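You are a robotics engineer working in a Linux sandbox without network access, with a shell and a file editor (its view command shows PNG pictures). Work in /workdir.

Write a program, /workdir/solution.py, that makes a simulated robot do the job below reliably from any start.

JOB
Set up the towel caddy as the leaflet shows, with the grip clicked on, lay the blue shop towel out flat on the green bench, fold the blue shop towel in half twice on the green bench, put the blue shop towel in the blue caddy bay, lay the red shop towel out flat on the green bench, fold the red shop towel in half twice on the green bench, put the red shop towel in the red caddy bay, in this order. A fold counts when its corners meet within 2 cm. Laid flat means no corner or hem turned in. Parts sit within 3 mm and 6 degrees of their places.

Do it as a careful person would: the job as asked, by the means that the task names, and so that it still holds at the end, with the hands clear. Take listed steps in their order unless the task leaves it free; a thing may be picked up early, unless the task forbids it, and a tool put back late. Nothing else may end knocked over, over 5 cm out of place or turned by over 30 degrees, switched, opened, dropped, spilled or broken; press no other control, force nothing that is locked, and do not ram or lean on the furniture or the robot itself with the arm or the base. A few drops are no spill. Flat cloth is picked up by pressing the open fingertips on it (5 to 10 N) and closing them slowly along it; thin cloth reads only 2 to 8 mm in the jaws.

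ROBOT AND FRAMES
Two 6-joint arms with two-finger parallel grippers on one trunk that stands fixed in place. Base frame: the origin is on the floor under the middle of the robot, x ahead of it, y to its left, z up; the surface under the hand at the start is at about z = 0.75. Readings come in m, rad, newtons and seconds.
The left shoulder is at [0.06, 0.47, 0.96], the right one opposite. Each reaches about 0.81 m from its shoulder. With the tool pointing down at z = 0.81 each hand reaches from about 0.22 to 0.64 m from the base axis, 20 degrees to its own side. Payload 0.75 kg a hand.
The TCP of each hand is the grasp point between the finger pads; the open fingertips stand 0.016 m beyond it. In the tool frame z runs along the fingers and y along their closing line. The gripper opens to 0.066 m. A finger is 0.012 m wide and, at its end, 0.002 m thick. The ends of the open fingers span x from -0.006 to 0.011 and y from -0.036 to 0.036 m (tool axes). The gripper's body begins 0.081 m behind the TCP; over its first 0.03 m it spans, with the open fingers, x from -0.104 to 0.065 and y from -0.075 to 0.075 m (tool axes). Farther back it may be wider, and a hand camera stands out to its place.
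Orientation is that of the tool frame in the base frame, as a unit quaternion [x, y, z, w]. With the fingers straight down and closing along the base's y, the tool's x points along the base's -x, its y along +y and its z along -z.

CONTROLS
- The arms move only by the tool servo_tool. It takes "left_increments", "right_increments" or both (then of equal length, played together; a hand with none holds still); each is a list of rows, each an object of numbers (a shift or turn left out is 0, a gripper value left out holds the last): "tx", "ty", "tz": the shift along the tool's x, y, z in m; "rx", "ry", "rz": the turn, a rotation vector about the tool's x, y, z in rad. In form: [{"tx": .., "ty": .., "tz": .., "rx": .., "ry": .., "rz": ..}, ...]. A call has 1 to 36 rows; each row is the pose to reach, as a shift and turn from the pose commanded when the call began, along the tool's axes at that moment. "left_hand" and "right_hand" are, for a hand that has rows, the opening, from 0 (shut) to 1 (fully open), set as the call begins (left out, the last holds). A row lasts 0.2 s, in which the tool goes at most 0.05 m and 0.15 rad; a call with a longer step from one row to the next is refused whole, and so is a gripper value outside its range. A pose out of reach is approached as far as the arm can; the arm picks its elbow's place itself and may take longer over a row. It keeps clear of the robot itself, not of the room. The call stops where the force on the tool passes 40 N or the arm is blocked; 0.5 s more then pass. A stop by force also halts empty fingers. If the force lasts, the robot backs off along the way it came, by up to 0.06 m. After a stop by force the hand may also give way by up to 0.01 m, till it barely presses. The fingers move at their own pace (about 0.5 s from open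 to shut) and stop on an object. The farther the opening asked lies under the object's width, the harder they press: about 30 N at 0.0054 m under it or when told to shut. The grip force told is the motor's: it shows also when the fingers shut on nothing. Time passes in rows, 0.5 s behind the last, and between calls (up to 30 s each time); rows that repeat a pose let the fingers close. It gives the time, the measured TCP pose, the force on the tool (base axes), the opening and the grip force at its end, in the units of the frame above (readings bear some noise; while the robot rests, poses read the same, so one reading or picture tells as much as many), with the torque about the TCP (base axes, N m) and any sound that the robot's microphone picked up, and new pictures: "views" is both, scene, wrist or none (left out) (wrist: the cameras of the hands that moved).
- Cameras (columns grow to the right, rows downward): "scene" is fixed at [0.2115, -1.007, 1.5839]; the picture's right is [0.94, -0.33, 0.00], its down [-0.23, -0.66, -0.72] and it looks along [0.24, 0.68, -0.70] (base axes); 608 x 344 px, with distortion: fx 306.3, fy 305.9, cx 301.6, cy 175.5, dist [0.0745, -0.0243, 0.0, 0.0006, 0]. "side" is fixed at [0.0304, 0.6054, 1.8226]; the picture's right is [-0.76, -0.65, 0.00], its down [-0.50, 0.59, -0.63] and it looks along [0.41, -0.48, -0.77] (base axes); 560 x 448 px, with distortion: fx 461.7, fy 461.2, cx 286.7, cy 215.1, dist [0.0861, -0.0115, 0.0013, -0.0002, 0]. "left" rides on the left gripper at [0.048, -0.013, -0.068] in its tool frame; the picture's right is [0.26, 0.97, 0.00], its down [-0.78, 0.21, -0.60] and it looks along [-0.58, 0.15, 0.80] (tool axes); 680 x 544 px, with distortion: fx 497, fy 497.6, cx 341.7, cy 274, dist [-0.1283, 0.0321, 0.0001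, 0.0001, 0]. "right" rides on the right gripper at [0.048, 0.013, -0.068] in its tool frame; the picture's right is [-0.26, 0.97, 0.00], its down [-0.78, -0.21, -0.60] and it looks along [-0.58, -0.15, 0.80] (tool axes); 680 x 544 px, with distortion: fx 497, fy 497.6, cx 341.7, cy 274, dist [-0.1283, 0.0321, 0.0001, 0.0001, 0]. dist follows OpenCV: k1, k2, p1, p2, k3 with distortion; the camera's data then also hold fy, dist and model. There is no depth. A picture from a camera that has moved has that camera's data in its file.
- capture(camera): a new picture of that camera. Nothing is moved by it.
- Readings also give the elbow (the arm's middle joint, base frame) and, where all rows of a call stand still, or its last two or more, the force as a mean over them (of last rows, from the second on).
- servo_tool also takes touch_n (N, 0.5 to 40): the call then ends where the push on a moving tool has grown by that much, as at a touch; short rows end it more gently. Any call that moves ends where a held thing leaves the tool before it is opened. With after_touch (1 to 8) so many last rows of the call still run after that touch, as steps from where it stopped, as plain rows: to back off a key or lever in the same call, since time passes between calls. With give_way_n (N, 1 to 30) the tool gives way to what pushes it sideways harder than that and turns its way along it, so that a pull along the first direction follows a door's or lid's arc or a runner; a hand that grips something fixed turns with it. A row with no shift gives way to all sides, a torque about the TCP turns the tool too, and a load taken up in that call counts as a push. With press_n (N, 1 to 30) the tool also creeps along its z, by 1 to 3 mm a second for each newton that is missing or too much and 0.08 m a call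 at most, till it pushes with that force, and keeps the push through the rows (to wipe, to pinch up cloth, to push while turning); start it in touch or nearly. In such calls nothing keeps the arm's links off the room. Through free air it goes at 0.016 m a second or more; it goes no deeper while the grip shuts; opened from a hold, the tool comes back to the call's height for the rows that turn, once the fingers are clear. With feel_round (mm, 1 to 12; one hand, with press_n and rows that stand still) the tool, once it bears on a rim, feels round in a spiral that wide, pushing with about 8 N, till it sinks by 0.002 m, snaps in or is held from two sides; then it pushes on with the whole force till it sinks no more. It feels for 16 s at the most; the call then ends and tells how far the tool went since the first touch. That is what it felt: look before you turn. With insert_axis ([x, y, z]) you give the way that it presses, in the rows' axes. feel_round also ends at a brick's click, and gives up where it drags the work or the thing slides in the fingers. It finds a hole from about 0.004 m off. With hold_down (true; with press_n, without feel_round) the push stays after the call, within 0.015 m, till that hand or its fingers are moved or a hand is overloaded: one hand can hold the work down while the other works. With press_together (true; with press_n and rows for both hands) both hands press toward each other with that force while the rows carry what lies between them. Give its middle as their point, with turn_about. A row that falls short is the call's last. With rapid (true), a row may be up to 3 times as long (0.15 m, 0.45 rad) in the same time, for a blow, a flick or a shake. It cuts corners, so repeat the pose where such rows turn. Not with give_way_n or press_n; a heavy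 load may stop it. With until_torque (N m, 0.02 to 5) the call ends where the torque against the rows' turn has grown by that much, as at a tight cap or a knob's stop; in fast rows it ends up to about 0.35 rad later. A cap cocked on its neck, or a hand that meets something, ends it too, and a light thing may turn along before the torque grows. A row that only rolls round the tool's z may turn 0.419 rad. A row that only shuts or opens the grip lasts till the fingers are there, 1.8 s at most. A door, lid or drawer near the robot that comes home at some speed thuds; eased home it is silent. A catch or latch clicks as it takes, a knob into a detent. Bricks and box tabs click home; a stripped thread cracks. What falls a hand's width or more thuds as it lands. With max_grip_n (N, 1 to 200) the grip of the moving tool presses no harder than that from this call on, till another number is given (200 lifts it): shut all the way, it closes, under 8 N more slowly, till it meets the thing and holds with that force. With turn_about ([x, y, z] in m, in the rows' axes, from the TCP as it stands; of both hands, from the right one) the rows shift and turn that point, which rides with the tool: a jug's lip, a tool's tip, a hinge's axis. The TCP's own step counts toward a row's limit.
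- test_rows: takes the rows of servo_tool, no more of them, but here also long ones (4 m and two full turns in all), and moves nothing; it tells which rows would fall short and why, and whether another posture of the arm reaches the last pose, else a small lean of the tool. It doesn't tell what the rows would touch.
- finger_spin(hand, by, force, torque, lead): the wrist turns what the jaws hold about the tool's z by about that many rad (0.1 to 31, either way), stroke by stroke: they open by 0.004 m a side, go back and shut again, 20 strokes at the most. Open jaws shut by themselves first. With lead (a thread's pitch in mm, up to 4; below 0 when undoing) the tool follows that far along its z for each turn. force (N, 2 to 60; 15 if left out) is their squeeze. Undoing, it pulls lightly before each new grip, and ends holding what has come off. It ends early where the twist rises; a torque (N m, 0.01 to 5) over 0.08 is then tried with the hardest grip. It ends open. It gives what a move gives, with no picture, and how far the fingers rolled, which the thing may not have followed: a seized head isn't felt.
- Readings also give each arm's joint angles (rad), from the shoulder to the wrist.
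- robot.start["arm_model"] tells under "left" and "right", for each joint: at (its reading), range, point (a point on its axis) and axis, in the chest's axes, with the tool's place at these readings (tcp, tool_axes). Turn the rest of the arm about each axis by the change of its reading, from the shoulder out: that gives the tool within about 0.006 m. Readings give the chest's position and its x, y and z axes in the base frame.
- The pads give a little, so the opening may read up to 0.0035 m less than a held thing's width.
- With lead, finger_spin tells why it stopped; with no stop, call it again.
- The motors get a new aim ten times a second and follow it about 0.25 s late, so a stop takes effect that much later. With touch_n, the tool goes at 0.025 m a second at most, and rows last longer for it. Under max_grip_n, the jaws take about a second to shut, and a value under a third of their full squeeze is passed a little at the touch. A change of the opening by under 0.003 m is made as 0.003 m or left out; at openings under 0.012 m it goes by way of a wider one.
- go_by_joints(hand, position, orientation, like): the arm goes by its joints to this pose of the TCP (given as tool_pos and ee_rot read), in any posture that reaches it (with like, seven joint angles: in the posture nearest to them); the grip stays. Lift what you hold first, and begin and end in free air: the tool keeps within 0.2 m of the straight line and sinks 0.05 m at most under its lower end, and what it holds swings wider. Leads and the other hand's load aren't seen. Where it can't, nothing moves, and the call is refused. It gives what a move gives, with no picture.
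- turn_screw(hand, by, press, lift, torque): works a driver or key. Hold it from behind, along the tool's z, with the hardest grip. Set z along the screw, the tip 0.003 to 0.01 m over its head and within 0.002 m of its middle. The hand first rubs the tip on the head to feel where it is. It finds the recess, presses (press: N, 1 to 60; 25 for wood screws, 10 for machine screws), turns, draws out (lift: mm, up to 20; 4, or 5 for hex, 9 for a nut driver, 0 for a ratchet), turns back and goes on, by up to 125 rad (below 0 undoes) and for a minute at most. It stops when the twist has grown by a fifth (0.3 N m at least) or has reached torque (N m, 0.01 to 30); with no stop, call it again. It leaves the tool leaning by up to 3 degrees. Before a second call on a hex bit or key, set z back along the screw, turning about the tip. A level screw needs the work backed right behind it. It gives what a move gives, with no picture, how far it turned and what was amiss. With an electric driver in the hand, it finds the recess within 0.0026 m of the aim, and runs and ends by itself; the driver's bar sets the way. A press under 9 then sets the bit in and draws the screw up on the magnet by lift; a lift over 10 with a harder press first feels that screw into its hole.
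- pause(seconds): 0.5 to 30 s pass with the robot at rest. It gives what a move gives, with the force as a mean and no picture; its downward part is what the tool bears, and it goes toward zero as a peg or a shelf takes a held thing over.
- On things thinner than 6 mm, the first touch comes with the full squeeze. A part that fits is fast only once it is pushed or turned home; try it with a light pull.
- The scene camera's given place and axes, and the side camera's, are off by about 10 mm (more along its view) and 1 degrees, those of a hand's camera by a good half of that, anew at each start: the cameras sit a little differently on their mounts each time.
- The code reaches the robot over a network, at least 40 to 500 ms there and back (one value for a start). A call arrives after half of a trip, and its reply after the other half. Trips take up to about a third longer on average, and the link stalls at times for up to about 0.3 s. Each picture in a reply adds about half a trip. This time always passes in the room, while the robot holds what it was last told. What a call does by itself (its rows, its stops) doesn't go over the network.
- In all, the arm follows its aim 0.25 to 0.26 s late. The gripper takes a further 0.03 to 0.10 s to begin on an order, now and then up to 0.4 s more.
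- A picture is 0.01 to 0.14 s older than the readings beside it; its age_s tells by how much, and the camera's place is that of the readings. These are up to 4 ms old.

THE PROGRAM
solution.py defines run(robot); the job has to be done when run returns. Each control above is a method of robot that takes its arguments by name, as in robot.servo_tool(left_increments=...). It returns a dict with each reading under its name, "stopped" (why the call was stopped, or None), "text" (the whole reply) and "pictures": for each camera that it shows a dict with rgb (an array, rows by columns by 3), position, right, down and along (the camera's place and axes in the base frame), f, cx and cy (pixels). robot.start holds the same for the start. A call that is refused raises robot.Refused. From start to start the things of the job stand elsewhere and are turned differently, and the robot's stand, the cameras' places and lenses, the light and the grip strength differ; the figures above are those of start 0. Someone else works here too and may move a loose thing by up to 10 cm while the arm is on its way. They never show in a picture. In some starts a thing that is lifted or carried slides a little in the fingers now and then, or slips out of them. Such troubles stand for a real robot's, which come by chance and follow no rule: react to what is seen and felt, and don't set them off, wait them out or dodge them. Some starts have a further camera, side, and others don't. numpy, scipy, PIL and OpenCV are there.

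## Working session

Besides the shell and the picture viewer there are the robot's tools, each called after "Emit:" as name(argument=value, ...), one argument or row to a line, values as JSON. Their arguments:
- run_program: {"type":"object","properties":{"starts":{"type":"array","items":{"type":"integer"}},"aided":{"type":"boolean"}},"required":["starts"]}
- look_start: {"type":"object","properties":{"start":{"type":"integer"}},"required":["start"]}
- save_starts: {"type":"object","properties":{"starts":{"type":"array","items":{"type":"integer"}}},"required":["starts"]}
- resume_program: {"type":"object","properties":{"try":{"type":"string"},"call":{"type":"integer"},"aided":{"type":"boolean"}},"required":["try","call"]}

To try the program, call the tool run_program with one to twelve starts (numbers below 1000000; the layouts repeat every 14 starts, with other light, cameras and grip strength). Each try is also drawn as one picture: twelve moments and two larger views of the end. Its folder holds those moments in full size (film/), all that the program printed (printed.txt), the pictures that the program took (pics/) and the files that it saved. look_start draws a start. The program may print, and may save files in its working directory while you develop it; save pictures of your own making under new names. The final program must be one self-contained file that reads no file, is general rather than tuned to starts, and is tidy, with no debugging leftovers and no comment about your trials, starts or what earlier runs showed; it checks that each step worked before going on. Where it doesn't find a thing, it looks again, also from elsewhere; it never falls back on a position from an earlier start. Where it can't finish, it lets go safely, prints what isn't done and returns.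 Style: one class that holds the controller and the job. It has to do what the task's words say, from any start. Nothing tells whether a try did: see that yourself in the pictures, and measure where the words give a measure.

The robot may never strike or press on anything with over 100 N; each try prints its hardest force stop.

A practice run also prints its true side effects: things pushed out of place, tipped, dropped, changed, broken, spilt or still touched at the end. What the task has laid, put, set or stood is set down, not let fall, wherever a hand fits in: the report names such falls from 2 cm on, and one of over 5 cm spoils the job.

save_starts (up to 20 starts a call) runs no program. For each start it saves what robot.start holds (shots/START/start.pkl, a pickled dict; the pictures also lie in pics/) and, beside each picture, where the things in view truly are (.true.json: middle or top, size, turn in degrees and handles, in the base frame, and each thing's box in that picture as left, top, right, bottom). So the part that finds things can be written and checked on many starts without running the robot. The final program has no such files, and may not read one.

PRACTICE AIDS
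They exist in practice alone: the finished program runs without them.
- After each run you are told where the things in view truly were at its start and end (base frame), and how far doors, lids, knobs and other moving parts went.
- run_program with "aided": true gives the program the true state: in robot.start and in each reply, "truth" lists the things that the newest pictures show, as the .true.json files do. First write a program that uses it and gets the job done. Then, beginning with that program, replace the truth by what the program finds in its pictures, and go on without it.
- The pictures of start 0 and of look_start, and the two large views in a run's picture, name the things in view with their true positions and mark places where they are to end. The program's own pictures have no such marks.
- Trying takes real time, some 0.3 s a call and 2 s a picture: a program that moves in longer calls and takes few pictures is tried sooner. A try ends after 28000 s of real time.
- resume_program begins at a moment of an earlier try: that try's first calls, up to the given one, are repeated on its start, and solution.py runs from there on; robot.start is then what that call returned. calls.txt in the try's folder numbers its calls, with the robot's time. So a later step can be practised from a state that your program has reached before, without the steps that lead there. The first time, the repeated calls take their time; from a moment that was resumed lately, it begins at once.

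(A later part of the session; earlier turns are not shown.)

```bash
cd /workdir; cat src/p7_towel.py | head -420
```

```text
    # -------------------------------------------------------------- handling a towel

    def can_work(self, hand, pose):
        """Whether the hand can be at this pose near the bench, clear of the room and of the robot's body."""
        return self.clear_of_room(pose) and body_of(pose)[:, 0].min() > 0.165 and self.posture(hand, pose) is not None

    def holds_cloth(self, hand):
        return 0.0009 < self.width(hand) < 0.02

    def approach(self, towel, poses, opening):
        """Brings the hands over their poses, by way of a look. Tells whether the towel is still as it was."""
        middle = np.mean([pose[0] for pose in poses.values()], 0)
        for hand in HANDS:
            if hand not in poses:
                self.park(hand)
        for hand, pose in poses.items():
            self.jump(hand, (pose[0] + 0.08 * UP + 0.02 * unit(pose[0] - middle), pose[1]))
        self.move({hand: raised(pose, 0.07) for hand, pose in poses.items()}, grip=dict.fromkeys(poses, opening))
        return all(self.unmoved(towel, self.look(hand), fingertips_of(pose)) for hand, pose in poses.items())

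    def touch_down(self, poses, force):
        """Lowers the fingertips onto the cloth at the poses and presses them on it."""
        self.move({hand: raised(pose, 0.025) for hand, pose in poses.items()})
        push = np.outer([0, 0, 0, 0.4, 0.8, 1], -force * UP)
        self.follow({hand: [raised(pose, z) for z in (0.016, 0.007, 0.002, 0, 0, 0)] for hand, pose in poses.items()},
                    forces=dict.fromkeys(poses, push))

    def let_go(self, hands, opening=0.45):
        """Opens the hands by stages and lifts them off the cloth."""
        self.follow({hand: [self.arms[hand].goal] * 3 for hand in hands}, grip=dict.fromkeys(hands, opening))
        self.follow({hand: [raised(self.arms[hand].goal, z) for z in (0.005, 0.01)] for hand in hands})
        self.move({hand: [self.arms[hand].goal[0] + z * UP for z in (0.005, 0.08)] for hand in hands}, speed=0.1,
                  grip=dict.fromkeys(hands, 1.0))

    def slide_towel(self, towel, point, goal, angle):
        """Slides the towel under two fingertips so that it turns by the angle and its point comes to the goal.

        Returns it as it then lies.
        """
        depth = ndimage.distance_transform_edt(towel.inner)
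        deep = towel.points[depth > 0.6 * depth.max()]
        middle = at(deep[np.argmin(np.linalg.norm(deep - towel.centre, axis=1))], 0)
        axis = bearing(np.linalg.eigh(np.cov(towel.points[towel.inner][:, :2].T))[1][:, 1])
        end, options = goal + turn(angle * UP) @ (middle - point), []

        def least_leaning(hand, yaw, share):
            poses = (fingertips_over(middle + share * (end - middle), hand_down(yaw + share * angle, pitch), 0.002)
                     for pitch in (0, 0.12, -0.12, 0.24, -0.24, 0.36, -0.36))
            return next((pose for pose in poses if self.can_work(hand, pose) and self.can_work(hand, raised(pose, 0.1))), None)

        for hand, yaw in itertools.product(HANDS, axis + np.arange(8) * np.pi / 4):
            path = list(itertools.takewhile(bool, (least_leaning(hand, yaw, k / 12) for k in range(13))))
            rolls = np.array([self.posture(hand, pose)[5] for pose in path])
            path = path[:min([len(path), *(np.flatnonzero(np.abs(np.diff(rolls)) > 1) + 1)])]
            if len(path) > 1:
                awkward = 0.9 * np.cos(yaw - axis) ** 2 + 0.1 * np.abs(rolls).max() + 10 * max(1 + pose[1][2, 2] for pose in path)
                options.append((len(path) - awkward, hand, path))
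        if not options:
            return towel
        _, hand, path = max(options, key=lambda option: option[0])
        if self.approach(towel, {hand: path[0]}, 1.0):
            self.move({hand: raised(path[0], 0.03)})
            for level in (0.018, 0.012, 0.006, 0.0):
                self.follow({hand: [raised(path[0], level)] * 2}, forces={hand: -2 * UP})
                height = self.pose(hand)[0][2] - path[0][0][2]
                if height > level + 0.001:
                    break
            self.log("slide", hand, len(path), np.degrees(angle), level, height)
            self.move({hand: [raised(pose, max(level, height - 0.001)) for pose in path]}, speed=0.1, rest=1,
                      forces={hand: -3 * UP})
            self.move({hand: self.pose(hand)[0] + 0.09 * UP})
            self.laid = turn(angle * (len(path) - 1) / 12 * UP) @ self.laid
        return self.find_towel(towel.colour, fingertips_of(self.pose(hand)))

    @staticmethod
    def grip_pose(grip, inside=0.0, height=0.0, tilt=0.0):
        """The tool's pose with its fingertips this far inward of the grip's point; tilt points them inward."""
        rotation = turn(tilt * np.cross(grip.inward, UP)) @ hand_down(bearing(grip.along), grip.pitch)
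        return fingertips_over(grip.point + inside * grip.inward, rotation, grip.point[2] - BENCH_Z + height)

    def plan_grips(self, spots, least=0.0, sweep=0.0):
        """Grips at spots, given for each hand as a point, the way the hand faces and the way into the cloth.

        Each hand leans as little as it may. None if the hands cannot be there together.
        """
        choices = [[grip for pitch in np.arange(least, 0.76, 0.05)
                    for grip in [SimpleNamespace(point=point, along=along, inward=inward, pitch=pitch)]
                    if all(self.can_work(hand, self.grip_pose(grip, *off)) for off in itertools.product({0, -sweep}, (0, 0.09)))]
                   for hand, (point, along, inward) in spots.items()]
        ways = np.array([heading(angle) for angle in np.arange(0, np.pi, 0.2)]).T
        for grips in sorted(itertools.product(*choices), key=lambda grips: sum(grip.pitch ** 2 for grip in grips)):
            spans = [body_of(self.grip_pose(grip)) @ ways for grip in grips]
            if len(grips) == 1 or (spans[0].min(0) - spans[1].max(0)).max() > 0.005:
                return dict(zip(spots, grips))
        return None

    def plan_tow(self, routes):
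        """The poses of shut fingertips that press on the cloth along routes of points, as far as they can go."""
        def spot(hand, point, swivel):
            shoulder = self.arms[hand].points[1]
            along = heading(bearing(point - shoulder) - np.sign(shoulder[1]) * swivel)
            return point + 0.005 * along, along, np.cross(UP, along)

        best = []
        for swivels in itertools.product((0.4, 0.0, 0.8), repeat=len(routes)):
            plans = (self.plan_grips({hand: spot(hand, *stop) for hand, *stop in zip(routes, stops, swivels)}, 0.25)
                     for stops in zip(*routes.values()) if min(stop[0] for stop in stops) > 0.26)
            best = max(best, list(itertools.takewhile(bool, plans)), key=len)
            if len(best) == min(map(len, routes.values())):
                break
        return {hand: [self.grip_pose(plan[hand]) for plan in best] for hand in routes} if len(best) > 1 else None

    def tow(self, towel, paths):
        """Draws the cloth along the bench under the fingertips; that leaves no crease. Returns the towel as it then lies."""
        poses, place = {hand: path[0] for hand, path in paths.items()}, towel.centre
        if self.approach(towel, poses, 0.0):
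            self.touch_down(poses, 5)
            self.move({hand: path[1:] for hand, path in paths.items()}, speed=0.1, rest=1, forces=dict.fromkeys(paths, -5 * UP))
            self.log("towed", [(gap(path[-1], self.pose(hand))[:3] * 1000, fingertips_of(path[-1]) * 1000) for hand, path in paths.items()])
            self.move({hand: self.pose(hand)[0] + 0.09 * UP for hand in paths})
            ends = np.mean([path[-1][0] for path in paths.values()], 0)
            place = ends + 0.08 * unit(towel.centre - ends)
        self.hold(list(paths), grip=dict.fromkeys(paths, 1.0))
        return self.find_towel(towel.colour, place)

    def pinch(self, towel, grips, bite):
        """Pinches up the cloth at each grip; a wide bite takes more than one ply. Tells whether every hand holds it."""
        poses = {hand: self.grip_pose(grip) for hand, grip in grips.items()}
        if not self.approach(towel, poses, bite / JAW):
            return False
        self.touch_down(poses, 7)
        self.hold(list(grips), 2, grip=dict.fromkeys(grips, 0.0), max_grip_n=30)
        if bite > 0.05 and max(map(self.width, grips)) > 0.007:
            self.log("jammed", [self.width(hand) for hand in grips])
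            self.hold(list(grips), 2, grip=dict.fromkeys(grips, 0.4))
            self.hold(list(grips), 2, grip=dict.fromkeys(grips, 0.0))
        self.log("pinched", [(gap(poses[hand], self.pose(hand))[:3] * 1000, self.width(hand), grips[hand].pitch) for hand in grips])
        return all(map(self.holds_cloth, grips))

    def sweep(self, grips, widths, tilt, force):
        """Takes the pressed fingers through these widths: the inner one stands still at the grip's point,
        and the outer one sweeps over the cloth."""
        def poses(width):
            return {hand: self.grip_pose(grip, -width / 2, -width / 2 * np.sin(tilt), tilt)
                    for hand, grip in grips.items()}

        self.touch_down(poses(widths[0]), force)
        for width in widths[1:]:
            self.follow({hand: [pose] for hand, pose in poses(width).items()}, forces=dict.fromkeys(grips, -force * UP),
                        grip=dict.fromkeys(grips, width / JAW * (width > 0.011)), max_grip_n=30)
        self.hold(list(grips), 2)
        self.log("swept", [(gap(poses(widths[-1])[hand], self.pose(hand))[:3] * 1000, self.width(hand)) for hand in grips])

    def carry(self, routes, speed):
        """Moves held cloth; after a stop it goes on to the routes' ends. Tells whether every hand still holds it."""
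        if self.move(routes, speed):
            self.move({hand: route[-1] for hand, route in routes.items()}, speed)
        return all(map(self.holds_cloth, routes))

    def choose_hem(self, towel, boldness):
        """The two corners that most likely end one hem, the left hand's first, and whether that hem is to be
        the far one (1) or the near one (-1). None if there are no such corners."""
        options = []
        for first, second in itertools.permutations(self.corners_of(towel)[:6], 2):
            side = self.side_of(towel, first.index, second.index)
            if 0.11 < side.span < SIDE + 0.015 and side.length < 1.1 * SIDE and max(first.doubt, second.doubt) < 3:
                way = 1 if side.outward[0] > -0.3 else -1
                doubt = (first.doubt + second.doubt + side.blur / 5 + 15 * side.bulge.max() - 33 * side.bulge.min()
                         + 0.3 * (1 - way * side.outward[0]) - 1.5 * side.span + boldness * self.chance.normal())
                options.append((doubt, (first, second)[::-way], way))
        options.sort(key=lambda option: option[0])
        self.log("pairs", [(o[0], o[1][0].point[:2], o[1][1].point[:2]) for o in options[:3]])
        return options[0][1:] if options else None

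    def grips_on_hem(self, corners, way):
        """Grips that close across the hem just inside its two corners, or None."""
        spots = {}
        for hand, corner, other, side in zip(HANDS, corners, corners[::-1], (-way, way)):
            chord = bearing(other.point - corner.point)
            along = heading(chord + np.clip(wrap(bearing(corner.ahead if side > 0 else corner.behind) - chord), -0.6, 0.6))
            point = corner.point + INSET * along
            along = heading(bearing(along) + np.clip(wrap(chord - bearing(along)), -0.35, 0.35))
            spots[hand] = (point + 0.012 * side * np.cross(UP, along), along, side * np.cross(UP, along))
        return self.plan_grips(spots, 0.2)

    def stretch(self, towel, corners, way):
        """Tows the corners apart till their hem lies straight between the arms.

        Returns the towel as it then lies and the hem's ends; those are None if the corners did not come along.
        """
        ends = [at((0.39 + 0.1 * way, WORK[1] + side * 0.127), 0) for side in (1, -1)]
        paths = self.plan_tow({hand: np.linspace(corner.point + 0.009 * unit(corner.ahead + corner.behind), end, 6)
                               for hand, corner, end in zip(HANDS, corners, ends)})
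        if not paths:
            return self.slide_towel(towel, towel.centre, WORK, 0.0), None
        towel = self.tow(towel, paths)
        tips = [int(np.argmax(towel.outline @ (0.6 * way, side, 0) - 0.5 * np.linalg.norm(towel.outline - end, axis=1)))
                for side, end in zip((1, -1), ends)]
        misses = np.linalg.norm(towel.outline[tips] - ends, axis=1)
        self.log("stretched", len(paths["left"]), misses * 1000, towel.outline[tips] * 1000)
        return towel, self.corners_of(towel, tips) if misses.max() < 0.05 else None

    def tease(self, towel, corners):
        """Draws out the first of these corners that a hand can reach. Returns the towel as it then lies."""
        for corner in corners:
            outward = -unit(corner.ahead + corner.behind)
            route = corner.point + np.outer([-0.009, 0.02, 0.05], outward)
            ahead = np.linalg.norm(towel.points - corner.point - 0.04 * outward, axis=2) < 0.025
            if towel.ground[ahead].mean() > 0.85 and route[0][0] > 0.26:
                for hand in HANDS[::1 if corner.point[1] > WORK[1] else -1]:
                    paths = self.plan_tow({hand: route})
                    if paths:
                        return self.tow(towel, paths)
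        return towel

    def lay_out(self, grips, way):
        """Lifts the held hem till the towel hangs, draws it taut and lays it down away from the robot (way 1)
        or toward it (-1)."""
        def route(stops, half):
            pitch = 0.2 + 7 * max(0.0, 0.1 - half) * (len(grips) - 1)
            return {hand: [fingertips_over((x, WORK[1] + side * half),
                                           turn([0, -far * (way < 0), 0]) @ hand_down(-side * np.pi / 2, pitch + 0.5 * far), height)
                           for run, height in stops for x in [WORK[0] + way * run]
                           for far in [np.clip(x - 0.35, 0, 1) * (0.3 + 7 * height)]]
                    for hand in grips for side in [1 if hand == "left" else -1]}

        def half_span():
            tips = [fingertips_of(self.pose(hand)) for hand in grips]
            return np.linalg.norm(tips[0] - tips[-1]) / 2

        widest = (SIDE / 2 - INSET - 0.001) * (len(grips) - 1)
        half = min(half_span(), widest)
        self.carry({hand: [raised(self.arms[hand].goal, 0.06)] + stops for hand, stops in route(LIFT[:1], half).items()}, 0.2)
        while half < widest and half - half_span() < 0.004:
            half = min(half + 0.006, widest)
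            self.follow({hand: stops * 2 for hand, stops in route(LIFT[:1], half).items()})
            self.log("taut", half * 1000, half_span() * 1000)
        half = min(half, half_span() + 0.003)
        self.carry(route(LIFT[1:], half), 0.2)
        self.log("hanging", half * 1000, [self.width(hand) for hand in grips])
        self.hold(list(grips), 3)
        self.carry(route(LAY, half), 0.15)
        self.laid = way * heading(0.0)

    def grip_in_caddy(self, towel):
        """A grip in the middle of a towel that lies in or on the caddy, away from the walls. None if it lies clear."""
        u, v, _ = np.moveaxis(np.abs((towel.points - self.caddy[0]) @ self.caddy[1]), 2, 0)
        beyond = np.maximum(u - CADDY_U, v - CADDY_V)
        if (towel.inner & (beyond < -0.01)).sum() < 2500:
            return None
        free = (beyond < -0.035) & (u > 0.08) | (beyond > 0.03)
        k = np.unravel_index(np.argmax(ndimage.distance_transform_edt(towel.inner) * free), free.shape)
        along, inward, _ = self.caddy[1].T
        return self.plan_grips({"right": (at(towel.points[k], (FLOOR + 0.002) * (beyond[k] < 0)), along, inward)})

    def spread(self, towel, boldness):
        """Takes the towel by a hem and lays it out, or does what makes that possible. Returns it as it then lies.

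        boldness is how far chance may overrule the choice of the hem.
        """
        grips, way = self.grip_in_caddy(towel), 1
        if not grips:
            if np.linalg.norm(towel.centre - WORK) > 0.15:
                if TUNE.tease:
                    towel = self.tease(towel, self.corners_of(towel)[:1])
                return self.slide_towel(towel, towel.centre, WORK + [TUNE.back, 0, 0], TUNE.first)
            hem = self.choose_hem(towel, boldness)
            if not hem:
                return self.tease(towel, self.chance.permutation(self.corners_of(towel)[:3]))
            (left, right), way = hem
            grips = TUNE.direct and self.grips_on_hem((left, right), way)
            if not grips and TUNE.direct and towel.area < 0.04 and not boldness:
                angle = wrap(-np.pi / 2 - bearing(right.point - left.point))
                return self.slide_towel(towel, (left.point + right.point) / 2, WORK + [0.06 * way - 0.03, 0, 0], TUNE.spin * angle)
            if not grips:
                towel, corners = self.stretch(towel, (left, right), way)
                grips = corners and self.grips_on_hem(corners, way)
                TUNE.direct = True
            if not grips:
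                return towel
        place = towel.centre
        if self.pinch(towel, grips, 0.032):
            self.lay_out(grips, way)
            place = WORK
        self.let_go(list(grips))
        return self.find_towel(towel.colour, place)

    def square_of(self, towel, width):
        """The towel's corners, from the far right one anticlockwise with a side of this width as the far one,
        and the turn that would square it to the robot."""
        quad = self.quad_of(towel)
        sides = np.roll(quad.corners, -1, 0) - quad.corners
        angles = [wrap(np.pi / 2 - bearing(sides[k] - sides[k - 2])) for k in range(4)]
        far = min(range(4), key=lambda k: abs(angles[k]) + 9 * (abs(quad.sides[k] - width) > 0.06))
        return np.roll(quad.corners, -far, 0), angles[far]

    def smooth(self, towel, far):
        """Strokes the two near or far corners of the spread towel outward. Returns it as it then lies."""
        far_right, far_left, near_left, near_right = self.square_of(towel, SIDE)[0]
        pair, spots = (far_left, far_right) if far else (near_left, near_right), {}
        for hand, corner, other in zip(HANDS, pair, pair[::-1]):
            along = unit(other - corner)
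            across = unit(towel.centre - corner - (towel.centre - corner) @ along * along)
            inward, along = np.cos(0.6) * across + np.sin(0.6) * along, np.cos(0.6) * along - np.sin(0.6) * across
            spots[hand] = (corner + 0.003 * along + 0.048 * inward, along, inward)
        grips = self.plan_grips(spots, 0.35 if far else 0.1, JAW / 2)
        self.log("smooth", grips and [grip.pitch for grip in grips.values()])
        if grips and self.approach(towel, {hand: self.grip_pose(grip) for hand, grip in grips.items()}, 0.0):
            self.sweep(grips, np.linspace(0.004, 0.064, 6), -0.015, 3)
            self.move({hand: self.pose(hand)[0] + 0.08 * UP for hand in HANDS}, speed=0.15)
        return self.find_towel(towel.colour, towel.centre)

    def fold(self, towel, folds):
        """Folds the towel in half, or first slides it to where that can be done. Returns it as it then lies.

        Both hands pinch up its middle, so that the halves hang side by side, and draw them down onto the bench.
        """
        (far_right, far_left, near_left, near_right), angle = self.square_of(towel, SIDE / (folds + 1))
        way, spots = TUNE.way if folds else -np.sign(self.laid[0]), []
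        for side, far, near in ((-1, far_left, near_left), (1, far_right, near_right)):
            ahead = unit(far - near)
            inward = side * np.cross(UP, ahead)
            spot = (far + near) / 2 + 0.03 * inward
            before, behind, beside = (self.span_of(towel, spot, axis) for axis in (ahead, -ahead, -inward))
            creased = -way * (2 * TUNE.shift if folds else np.clip(SIDE - before - behind, 0, 0.008))
            spots.append(spot + (before - behind + creased) / 2 * ahead + (TUNE.insets[folds] - beside) * inward)
            self.log("spans", before * 1000, behind * 1000, beside * 1000, spots[-1] * 1000)
        left, right = spots
        along = unit(right - left)
        ahead = np.cross(UP, along)
        grips = self.plan_grips({"left": (left, along, ahead), "right": (right, -along, ahead)}, 0.35)
        if not grips or abs(angle) > 0.4:
            return self.slide_towel(towel, towel.centre, WORK, angle)
        middle, length, place = (left + right) / 2, SIDE / 2 - 0.014 * (folds + 1), towel.centre
        square, start = turn((-np.pi / 2 - bearing(along)) * UP), 0.395 - way * 0.115
        stops = []
        for (run, height), most in zip(DRAPES[folds], LEANS * (TUNE.lean if folds else 1)):
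            for lean in np.r_[most:0:-0.1, 0]:
                poses = {hand: fingertips_over((start + way * length * run, WORK[1], 0) + square @ (grip.point - middle),
                                               turn([0, way * lean, 0]) @ square @ self.grip_pose(grip)[1], length * height)
                         for hand, grip in grips.items()}
                if all(self.can_work(hand, pose) for hand, pose in poses.items()):
                    break
            stops.append(poses)
        if self.pinch(towel, grips, TUNE.bites[folds]):
            self.truth("pinched")
            self.carry({hand: [self.grip_pose(grip, 0, 0.06), self.grip_pose(grip, 0, DRAPES[folds][0][1] * length), stops[0][hand]]
                        for hand, grip in grips.items()}, 0.12)
            self.hold(HANDS, 2)
            self.truth("hanging")
            self.carry({hand: [stop[hand] for stop in stops[1:]] for hand in HANDS}, 0.12)
            self.log("widths", [self.width(hand) for hand in HANDS])
            self.laid = way * heading(0.0)
            place = (start + way * (length * DRAPES[folds][-1][0] - SIDE / 4), WORK[1])
        self.let_go(HANDS, 0.25)
        return self.find_towel(towel.colour, place)

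    def stow(self, towel):
        """Scoops up the folded towel by its spine and draws it over the caddy's side into its bay, or first
        slides it to where that can be done. Returns it as it then lies, or None once it is in the bay."""
        self.park("left")
        self.survey(BAY_VIEWS[towel.colour][:1])
        corners, angle = self.square_of(towel, SIDE / 2)
        inward = min((heading(k * np.pi / 2 - angle) for k in range(4)), key=lambda way: way @ self.laid)
        stage = compose(self.caddy, placed(LABELS[towel.colour], STAGE))[0]
        angle = wrap(bearing(self.caddy[1][:, 1]) - bearing(inward))
        point = towel.centre + (TUNE.scoop - self.span_of(towel, towel.centre, -inward)) * inward
        grips = self.plan_grips({"right": (at(point, 0.003), np.cross(inward, UP), inward)}, 0.0, JAW / 2)
        self.log("stage", angle, (towel.centre - stage) * 1000, bool(grips))
        if not grips or abs(angle) > 0.2 or np.linalg.norm(towel.centre - stage) > 0.025:
            return self.slide_towel(towel, towel.centre, stage, angle)
        grip, wide = grips["right"], min(TUNE.scoop + 0.01, 0.064)
        if self.approach(towel, {"right": self.grip_pose(grip, -wide / 2)}, wide / JAW):
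            self.sweep(grips, np.linspace(wide, 0.01, 6), TUNE.tilt, TUNE.force)
            self.truth("scooped")
            if self.holds_cloth("right"):
                route = [compose(self.caddy, fingertips_at((LABELS[towel.colour], v, z), hand_down(0.0))) for v, z in STOW]
                self.carry({"right": route[:3]}, 0.07)
                self.truth("on rim")
                self.carry({"right": route[3:]}, 0.07)
                self.truth("in bay")
                self.log("width", self.width("right"))
        self.let_go(["right"], TUNE.release)
        return None if self.is_stowed(towel.colour) else self.find_towel(towel.colour, stage)

    def is_stowed(self, colour):
        """Whether the towel lies folded within its bay."""
        self.park("left")
        views = self.survey(BAY_VIEWS[colour])
        middle = compose(self.caddy, placed(LABELS[colour]))[0]
        towel = self.outline_towel(colour, views, middle, FLOOR + 0.006)
        if not towel:
            return False
        self.seen(towel, views)
        u, v, _ = np.abs((self.quad_of(towel).corners - middle) @ self.caddy[1]).max(0)
        return self.folds_of(towel) == 2 and u < 0.099 and v < CADDY_V

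    def put_away(self, colour):
        """Lays the towel out, folds it twice and stows it. What comes next is read from how it lies."""
        towel, folds, tries, strokes = self.find_towel(colour), None, 0, 0
        for _ in range(TUNE.steps):
            seen = self.folds_of(towel)
            if folds is not None and seen not in (folds, folds + 1) and not TUNE.redo and folds:
                break
            folds = seen if seen == 0 or (folds is not None and seen in (folds, folds + 1)) else None
            self.log("STATE", colour, folds)
            self.mark(f"{colour}_{self.robot.n}")
            try:
                if folds is None:
                    if tries > TUNE.passes:
                        break
                    tries, strokes = tries + 1, 0
                    towel = self.spread(towel, 0.3 * max(0, tries - 5))
                elif folds == 0 and strokes < 2:
                    strokes += 1
                    towel = self.smooth(towel, strokes == 2)
                elif folds >= TUNE.until:
                    return
                elif folds < 2:
```

```bash
cd /workdir; sed -n 420,480p src/p7_towel.py; cat src/p6_towel_vision.py; cat full.py dev.py exp4.py build.py
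```

```text
                elif folds < 2:
                    towel = self.fold(towel, folds)
                else:
                    towel = self.stow(towel)
                    if not towel:
                        return
            except (JobError, self.robot.Refused) as trouble:
                self.log("TROUBLE", trouble)
                self.set_down()
                towel = self.find_towel(colour, towel.centre)
        raise JobError(f"the {colour} towel is not folded and stowed")

    def set_down(self):
        """Lowers whatever cloth the hands hold, lets it go and takes them out of the way."""
        holding = [hand for hand in HANDS if self.holds_cloth(hand)]
        for hand in holding:
            pose = self.pose(hand)
            u, v, _ = np.abs((fingertips_of(pose) - self.caddy[0]) @ self.caddy[1])
            lowest = BENCH_Z + 0.015 + RIM * (u < CADDY_U + 0.04 and v < CADDY_V + 0.04)
            self.try_move(hand, raised(pose, min(0.0, lowest - fingertips_of(pose)[2])))
        for hand in holding:
            self.hold([hand], 2, grip={hand: 0.5})
        for hand in HANDS:
            if self.pose(hand)[0][2] < BENCH_Z + 0.1:
                self.try_move(hand, raised(self.pose(hand), 0.07))
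            self.park(hand)

    def try_move(self, hand, pose):
        """Moves as far toward the pose as the hand can reach."""
        start = self.pose(hand)
        for share in (1.0, 0.7, 0.4):
            try:
                return self.move({hand: blend(start, pose, share)}, 0.1)
            except (JobError, self.robot.Refused):
                continue
        return None

    # ------------------------------------------------------------------------- job

    def retire(self, hand):
        """Sets down whatever the hand still holds and takes it out of the way."""
        self.move({hand: self.pose(hand)[0] + 0.05 * UP})
        self.park(hand)

    def run(self):
        steps = [("find the caddy", self.calibrate), ("set up the caddy", self.set_up_caddy),
                 ("put away the blue towel", lambda: self.put_away("blue")),
                 ("put away the red towel", lambda: self.put_away("red"))]
        while steps:
            try:
                steps[0][1]()
            except (JobError, self.robot.Refused) as trouble:
                print(f"Stopped: {trouble}. Not done: {', '.join(name for name, _ in steps)}.")
                break
            steps.pop(0)
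        for hand in HANDS:
            self.park(hand)


def run(robot):
    TowelJob(robot).run()

    # ---------------------------------------------------------------- seeing a towel

    def views_of(self, place, distance=0.42):
        """Views of a place on the bench from three sides; away from the middle, all by the nearer hand."""
        views = []
        for hand, slant in TOWEL_VIEWS:
            hand = hand if abs(place[1] - WORK[1]) < 0.13 else HANDS[int(place[1] < 0)]
            self.park(HANDS[hand == "left"])
            pose = self.vantage(hand, at(place, 0), distance, slant)
            if pose is not None and self.try_jump(hand, pose):
                if self.width(hand) < 0.06:
                    self.hold([hand], grip={hand: 1.0})
                views.append(self.look(hand))
        return views

    @staticmethod
    def votes_for(colour, view, points):
        """1 where the view shows cloth at the points, -1 where it shows the ground, else 0."""
        pixels = pixels_of(view, points)
        seen, cloth, green, wood = (sample(view.masks[kind], pixels) for kind in ("seen", colour, "green", "wood"))
        return cv2.GaussianBlur(seen * (cloth - np.maximum(green, wood) * (1 - cloth)), (0, 0), 0.8)

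    def outline_towel(self, colour, views, place, height=0.001):
        """The towel's footprint and its outline, anticlockwise in steps of a millimetre. None if there is none.

        A raised edge lies elsewhere in each view, a flat one doesn't; blur is that spread, in mm.
        """
        points = grid(np.subtract(place[:2], 0.3), np.add(place[:2], 0.3), 0.001, height)
        votes = np.array([self.votes_for(colour, view, points) for view in views])
        outer = (votes.max(0) > 0.3) & (points[..., 0] < 0.82) & (points[..., 1] < 0.53)
        inner = outer & (votes.min(0) > -0.3)
        most = cv2.morphologyEx((outer & (votes.mean(0) > 0.05)).astype(np.uint8), cv2.MORPH_OPEN, np.ones((3, 3)))
        contour = max(cv2.findContours(most, cv2.RETR_EXTERNAL, cv2.CHAIN_APPROX_NONE)[0], key=cv2.contourArea,
                      default=None)
        if contour is None or cv2.contourArea(contour) < 8000:
            return None
        most = cv2.drawContours(np.zeros_like(most), [contour], 0, 1, -1) > 0
        ring = ndimage.gaussian_filter1d(contour[:, 0, ::-1].astype(float), 1.2, axis=0, mode="wrap")
        lengths = np.r_[0, np.cumsum(np.linalg.norm(np.diff(ring, axis=0, append=ring[:1]), axis=1))]
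        ring = np.transpose([np.interp(np.arange(lengths[-1] - 0.5), lengths[:-1], x, period=lengths[-1])
                             for x in ring.T])
        outward = unit(np.roll(ring, -4, 0) - np.roll(ring, 4, 0))[:, ::-1] * [1, -1]
        blur = sum(ndimage.map_coordinates((outer & ~inner).astype(np.float32), (ring + k * outward).T, order=1)
                   for k in range(-7, 8))
        outline = at(points[0, 0], 0) + 0.001 * np.c_[ring + 0.5 * outward, np.zeros(len(ring))]
        return SimpleNamespace(colour=colour, points=points, inner=inner & most, outer=outer, outline=outline,
                               ground=votes.min(0) < -0.5, blur=blur, area=most.sum() * 1e-6, centre=at(points[most].mean(0), 0))

    def find_towel(self, colour, guess=None):
        """Looks for the towel, first where it is expected."""
        for place in ([] if guess is None else [guess]) + TOWEL_PLACES:
            for _ in range(3):
                views = self.views_of(place)
                towel = self.outline_towel(colour, views, place) if views else None
                if not towel:
                    break
                if np.linalg.norm(towel.centre[:2] - place[:2]) < 0.06 + max(0.0, 0.05 - towel.area):
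                    return self.seen(towel, views)
                place = towel.centre
        raise JobError(f"the {colour} towel is not to be seen")

    def unmoved(self, towel, view, point):
        """Whether the view shows the towel round this point as it was mapped."""
        near = np.linalg.norm(towel.points[..., :2] - point[:2], axis=2) < 0.045
        votes = self.votes_for(towel.colour, view, towel.points)
        cloth = votes[near & ndimage.binary_erosion(towel.inner, iterations=4)]
        ground = votes[near & ~ndimage.binary_dilation(towel.outer, iterations=4)]
        self.log("unmoved", len(cloth), (cloth < -0.5).mean(), len(ground), (ground > 0.5).mean() if len(ground) else 0)
        return (cloth < -0.5).sum() <= 0.12 * len(cloth) and (ground > 0.5).sum() <= 0.35 * len(ground)

    @staticmethod
    def corners_of(towel, indices=None):
        """The outline's corners, or these points of it: their legs, and how unlike a flat corner of cloth they are."""
        def shifted(steps):
            return np.roll(towel.outline, -steps, 0)

        ahead, behind = unit(shifted(22) - shifted(5)), unit(shifted(-22) - shifted(-5))
        sine = np.cross(ahead, behind)[:, 2]
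        angle = np.arctan2(sine, (ahead * behind).sum(1)) % (2 * np.pi)
        tips = shifted(5) + ahead * (np.cross(shifted(-5) - shifted(5), behind)[:, 2] / np.maximum(sine, 0.3))[:, None]
        blunt = np.linalg.norm(tips - towel.outline, axis=1)
        tip_blur, leg_blur = (ndimage.uniform_filter1d(towel.blur, size, mode="wrap") for size in (13, 45))
        doubt = np.abs(angle - np.pi / 2) / 0.45 + np.maximum(blunt - 0.002, 0) / 0.003 + tip_blur / 4 + leg_blur / 4
        if indices is None:
            indices = sorted(np.flatnonzero(doubt == ndimage.minimum_filter1d(doubt, 61, mode="wrap")), key=doubt.item)
        return [SimpleNamespace(index=k, point=towel.outline[k], ahead=ahead[k], behind=behind[k], doubt=doubt[k])
                for k in indices]

    @staticmethod
    def side_of(towel, start, end):
        """The outline from one of its points to another: its span, its length and blur, and how it bulges."""
        indices = (start + np.arange((end - start) % len(towel.blur) + 1)) % len(towel.blur)
        chord = towel.outline[end] - towel.outline[start]
        outward = np.cross(unit(chord), UP)
        return SimpleNamespace(span=np.linalg.norm(chord), length=0.001 * len(indices), blur=towel.blur[indices].mean(),
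                               outward=outward, bulge=(towel.outline[indices] - towel.outline[start]) @ outward)

    def quad_of(self, towel):
        """The towel as a four-sided figure: its corners anticlockwise, and each side's span, blur and bend."""
        angle = np.radians(cv2.minAreaRect(towel.outline[:, :2].astype(np.float32))[2])
        tips = [int(np.argmax(towel.outline @ heading(angle + (k + 0.5) * np.pi / 2))) for k in range(4)]
        sides = [self.side_of(towel, *ends) for ends in zip(tips, np.roll(tips, -1))]
        spans, blurs, bends = np.transpose([(side.span, side.blur, np.percentile(np.abs(side.bulge), 90)) for side in sides])
        return SimpleNamespace(corners=towel.outline[tips], sides=spans, blurs=blurs, bends=bends)

    @staticmethod
    def span_of(towel, point, way):
        """How far the towel reaches this way from a point on it."""
        ahead, beside = ((towel.outline - point) @ axis for axis in (way, np.cross(UP, way)))
        return np.median(ahead[(ahead > 0) & (np.abs(beside) < 0.012)])

    def folds_of(self, towel):
        """How often the towel is neatly folded in half, as far as its outline tells. None if it lies otherwise."""
        quad = self.quad_of(towel)
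        if quad.sides.min() > SIDE - 0.028 and towel.area > 0.92 * SIDE ** 2 and quad.bends.max() < 0.0125:
            return 0
        for folds, width in ((1, SIDE), (2, SIDE / 2)):
            if np.abs(np.sort(quad.sides) - [SIDE / 2 - 0.01, SIDE / 2 - 0.005, width, width]).max() < 0.022:
                return folds
        return None
from devrun import *
K=int(os.getcwd().split('start')[-1]) if 'start' in os.getcwd() else 0
def full(robot,assemble=True,colours=('blue','red'),cls=Dev):
    s=cls(Counting(robot)); s.has_side='side' in robot.start['pictures']; s.robot.truth=robot.start.get('truth')
    s.log('TUNE',vars(TUNE)); s.calibrate(); s.save('cal')
    if assemble:
        try: s.set_up_caddy()
        except JobError as e: s.log('ASSEMBLY FAILED',e)
    for c in colours:
        try: s.put_away(c); s.log('DONE',c)
        except JobError as e:
            s.log('TOWEL FAILED',c,e)
            for h in HANDS: s.park(h)
            if c=='blue': break
    for h in HANDS: s.park(h)
import sys,pickle,time,json,glob,os; sys.path.insert(0,'/workdir')
from job import *
from mont import mont
np.set_printoptions(linewidth=200,suppress=True,precision=1)
r=np.radians
class Fake:
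    def __init__(s,st): s.start=pickle.load(open(f'/workdir/shots/{st}/start.pkl','rb'))
def loadpic(f):
    p=json.load(open(f[:-4]+'.json')); p['rgb']=cv2.imread(f)[:,:,::-1].copy(); return p
def bgr(v,sc=1,gamma=1):
    im=np.clip(255*(np.maximum(v.rgb[:,:,::-1],0)/255)**gamma,0,255).astype(np.uint8)
    return cv2.resize(im,None,fx=sc,fy=sc,interpolation=cv2.INTER_CUBIC) if sc!=1 else np.ascontiguousarray(im)
def drawsegs(v,thing,segs,im,sc=1,col=(0,255,0)):
    cam=compose(invert(thing),v.camera)
    for a,b in segs:
        P=np.linspace(a,b,12)
        if ((P-cam[0])@cam[1][:,2]).min()<0.02: continue
        uv=(project(v,cam,P)+0.5)*sc-0.5
        cv2.polylines(im,[(uv*16).round().astype(np.int32)],False,col,1,cv2.LINE_AA,4)
    return im
def rect(u0,u1,v0,v1,z):
    P=[(u0,v0,z),(u1,v0,z),(u1,v1,z),(u0,v1,z)]; return [(np.array(P[i]),np.array(P[(i+1)%4])) for i in range(4)]
def box(u0,u1,v0,v1,z0,z1):
    return rect(u0,u1,v0,v1,z0)+rect(u0,u1,v0,v1,z1)+[(np.array([u,v,z0]),np.array([u,v,z1])) for u in (u0,u1) for v in (v0,v1)]
rot=lambda im: cv2.rotate(im,cv2.ROTATE_180)
def true_caddy(st):
    t=[t for t in json.load(open(f'/workdir/shots/{st%14}/pics/000_right.true.json'))['things'] if t['name']=='towel caddy'][0]
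    return (np.array([*t['centre'][:2],0.75]),turn([0,0,r(t['yaw']+90)]))
def view_of(s,f,width=0.066):
    h='left' if 'left' in f.split('/')[-1] else 'right'
    p=loadpic(f); tool=compose(s.read_camera(p),invert(s.arms[h].read_mount)); q=s.posture(h,tool,-0.3)
    s.state=dict(s.state); s.state[h+'_joint angles']=np.insert(q,2,0); s.state[h+'_tool_pos']=tool[0]; s.state[h+'_ee_rot']=Rotation.from_matrix(tool[1]).as_quat(); s.state[h+'_gripper_width']=width
    return s.make_view(h,p)
def plane(v,cam,origin,ax,ay,xr,yr,sc=6,lab='',gamma=.7,tick=10):
    """rectified image of the plane origin+x*ax+y*ay (mm ranges), cam in same frame"""
    xs=np.arange(xr[0],xr[1],1/sc); ys=np.arange(yr[1],yr[0],-1/sc); X,Y=np.meshgrid(xs,ys)
    P=np.array(origin)/1000+(X[...,None]*np.array(ax)+Y[...,None]*np.array(ay))/1000
    px=project(v,cam,P).reshape(*X.shape,2).astype(np.float32)
    im=cv2.remap(v.rgb.astype(np.float32),px[...,0],px[...,1],cv2.INTER_CUBIC); im=np.ascontiguousarray(np.clip(255*(np.maximum(im,0)/200)**gamma,0,255).astype(np.uint8)[:,:,::-1])
    for x in range(int(np.ceil(xr[0]/tick))*tick,int(xr[1]),tick):
        for y in range(int(np.ceil(yr[0]/tick))*tick,int(yr[1]),tick):
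            cv2.drawMarker(im,(int((x-xr[0])*sc),int((yr[1]-y)*sc)),(255,255,0),cv2.MARKER_CROSS,5)
        cv2.putText(im,str(x),(int((x-xr[0])*sc)-8,im.shape[0]-3),0,.35,(255,255,255))
    for y in range(int(np.ceil(yr[0]/tick))*tick,int(yr[1]),tick): cv2.putText(im,str(y),(1,int((yr[1]-y)*sc)+4),0,.35,(255,255,255))
    return im
def loadview(f):
    v,c,held,truth=pickle.load(open(f,'rb')); seen=(v.masks['seen']>0)*np.uint8(255); v.masks=TowelJob.classify(v.rgb); v.masks['seen']=seen; return v,c,held,truth
def drawpart(v,part,pose,im,col=(0,255,0)):
    cam=compose(invert(pose),v.camera); return drawsegs(v,pose,[(l.points[0],l.points[-1]) for l in TowelJob.part_edges(part,cam[0])],im,1,col)
from full import *
RUN=int(os.path.basename(os.getcwd())[:3]) if os.path.basename(os.getcwd())[:3].isdigit() else 0
def resumed(robot,f):
    s=Exp4.load(robot,'/workdir/runs/'+f+'.pkl'); s.has_side=any('side' in x for x in os.listdir('/workdir/runs/'+f.split('/')[0]+'/pics')); return s
class Exp4(Dev):
    order=None
    def C(s):
        s.robot.capture(camera='side' if s.has_side else 'scene'); return np.array(s.true(s.colour+' shop towel')['own_corners'])*1000-[0,0,750]
    def rep(s,tag,way=1):
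        C=s.C()
        if s.order is None: s.order=np.argsort(-way*C[:,0])
        C=C[s.order]; f=lambda a:str(np.round(a).astype(int).tolist()).replace(' ',''); tip=np.mean([fingertips_of(s.pose(h)) for h in HANDS],0)*1000
        s.log('REP',tag,'back',round(way*(tip[0]-C[0,0])),'along',f(way*(C[0,0]-C[1:,0])),'y',f(C[1:,1]-C[0,1]),'z',f(C[:,2]),'max',round(max(np.linalg.norm(a-b) for a in C for b in C)))
    def grips2(s,towel,folds=1,inset=.02,least=.35):
        (far_right, far_left, near_left, near_right), angle = s.square_of(towel, SIDE / (folds + 1)); spots=[]
        for side, far, near in ((-1, far_left, near_left), (1, far_right, near_right)):
            ahead = unit(far - near); inward = side * np.cross(UP, ahead); spot = (far + near) / 2 + 0.03 * inward
            before, behind, beside = (s.span_of(towel, spot, axis) for axis in (ahead, -ahead, -inward))
            spots.append(spot + (before - behind) / 2 * ahead + (inset - beside) * inward)
        left, right = spots; along = unit(right - left); ahead = np.cross(UP, along)
        s.g=s.plan_grips({"left": (left, along, ahead), "right": (right, -along, ahead)}, least)
        s.mid=(left+right)/2; s.sq=turn((-np.pi / 2 - bearing(along)) * UP); return s.g
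    def P(s,x,z,most,way=1):
        for lean in np.r_[most:0:-0.05*np.sign(most or 1), 0]:
            poses = {hand: fingertips_over((x, WORK[1], 0) + s.sq @ (grip.point - s.mid), turn([0, way * lean, 0]) @ s.sq @ s.grip_pose(grip)[1], z) for hand, grip in s.g.items()}
            if all(s.can_work(hand, pose) for hand, pose in poses.items()): break
        s.leans.append(round(lean,2)); return poses
    def lay(s,tag,stops,way=1,speed=.12,each=()):
        s.leans=[]; S=[s.P(*x,way) for x in stops]; s.log('LAY',tag,s.leans)
        s.carry({h:[raised(s.arms[h].goal,BENCH_Z+.145-fingertips_of(s.arms[h].goal)[2]),S[0][h]] for h in HANDS},.12); s.hold(HANDS,2); s.rep(tag+' hang',way)
        cuts=[1,*each,len(S)]
        for a,b in zip(cuts,cuts[1:]):
            s.carry(seq(*S[a:b]),speed); s.rep(f'{tag} {b-1}',way)
    def jerk(s,tag,stops,way=1):
        s.leans=[]; S=[s.P(*x,way) for x in stops]; t=s.robot.t
        o=s.follow(seq(*S),rapid=True); s.log('JERK',tag,o,s.leans,s.robot.t-t,[s.width(h) for h in HANDS]); s.rep(tag+' jerked',way)
import glob,sys
src=''.join(open(f).read() for f in sorted(glob.glob('/workdir/src/p*.py')))
open('/workdir/job.py','w').write(src)
if len(sys.argv)>1: open('/workdir/solution.py','w').write(src)
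```

```bash
cd /workdir; cat an2.py lg.sh; ls runs | tail -60
```

```text
# components of fold 2: corners relative to the lowest one, x along the way of laying
import sys,glob,re,numpy as np
for d in sorted(glob.glob(f'runs/{sys.argv[1]}*')):
    L=open(d+'/log.txt').read().split('\n'); T=eval(L[0].split('TUNE')[1]); 
    for i,l in enumerate(L):
        if 'STATE' in l and l.endswith(' 2') and any('widths' in x for x in L[i-4:i]):
            C=np.array(eval(L[i-1].split('TRUE')[1])[0]); w=T['way']
            H=np.array(eval('['+[x for x in L[:i] if 'TRUE hanging' in x][-1].split('hanging [')[1].split(']]')[0]+']]'))
            o=np.argsort(-w*H[:,0]); R=(C[o]-C[o[0]]*[1,1,0])*[-w,1,1]; Hh=(H[o]-[H[:,0].mean(),H[:,1].mean(),0])*[w,1,1]
            wd=[x for x in L[:i] if 'widths' in x][-1].split('widths')[1]
            print(d[14:],w,T['lean'],T['shift'],T['bites'][1],'hang',Hh.round().astype(int).tolist(),'end',R.tolist(),wd,'y',C[:,1].mean().round())
#!/bin/bash
# lg.sh RUN pattern [width]
for d in /workdir/runs/$1*; do echo "== $(basename $d)"; grep -E "${2:-.}" $d/log.txt | cut -c1-${3:-220}; done
041_start27
042_start15
042_start16
042_start17
042_start19
042_start20
042_start21
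042_start22
042_start23
042_start26
042_start27
043_start15
043_start16
043_start17
043_start19
043_start20
043_start21
043_start22
043_start23
043_start24
043_start25
043_start26
043_start27
044_start15
045_start15
046_start15
047_start15
048_start15
049_start17
050_start17
051_start17
052_start16
053_start28
053_start29
053_start30
053_start31
053_start32
053_start33
053_start34
053_start35
053_start36
053_start37
053_start38
053_start40
054_start35
055_start41
055_start42
055_start43
055_start44
055_start45
055_start46
055_start47
055_start48
055_start49
055_start50
055_start51
055_start52
056_start49
057_start49
058_start35
```

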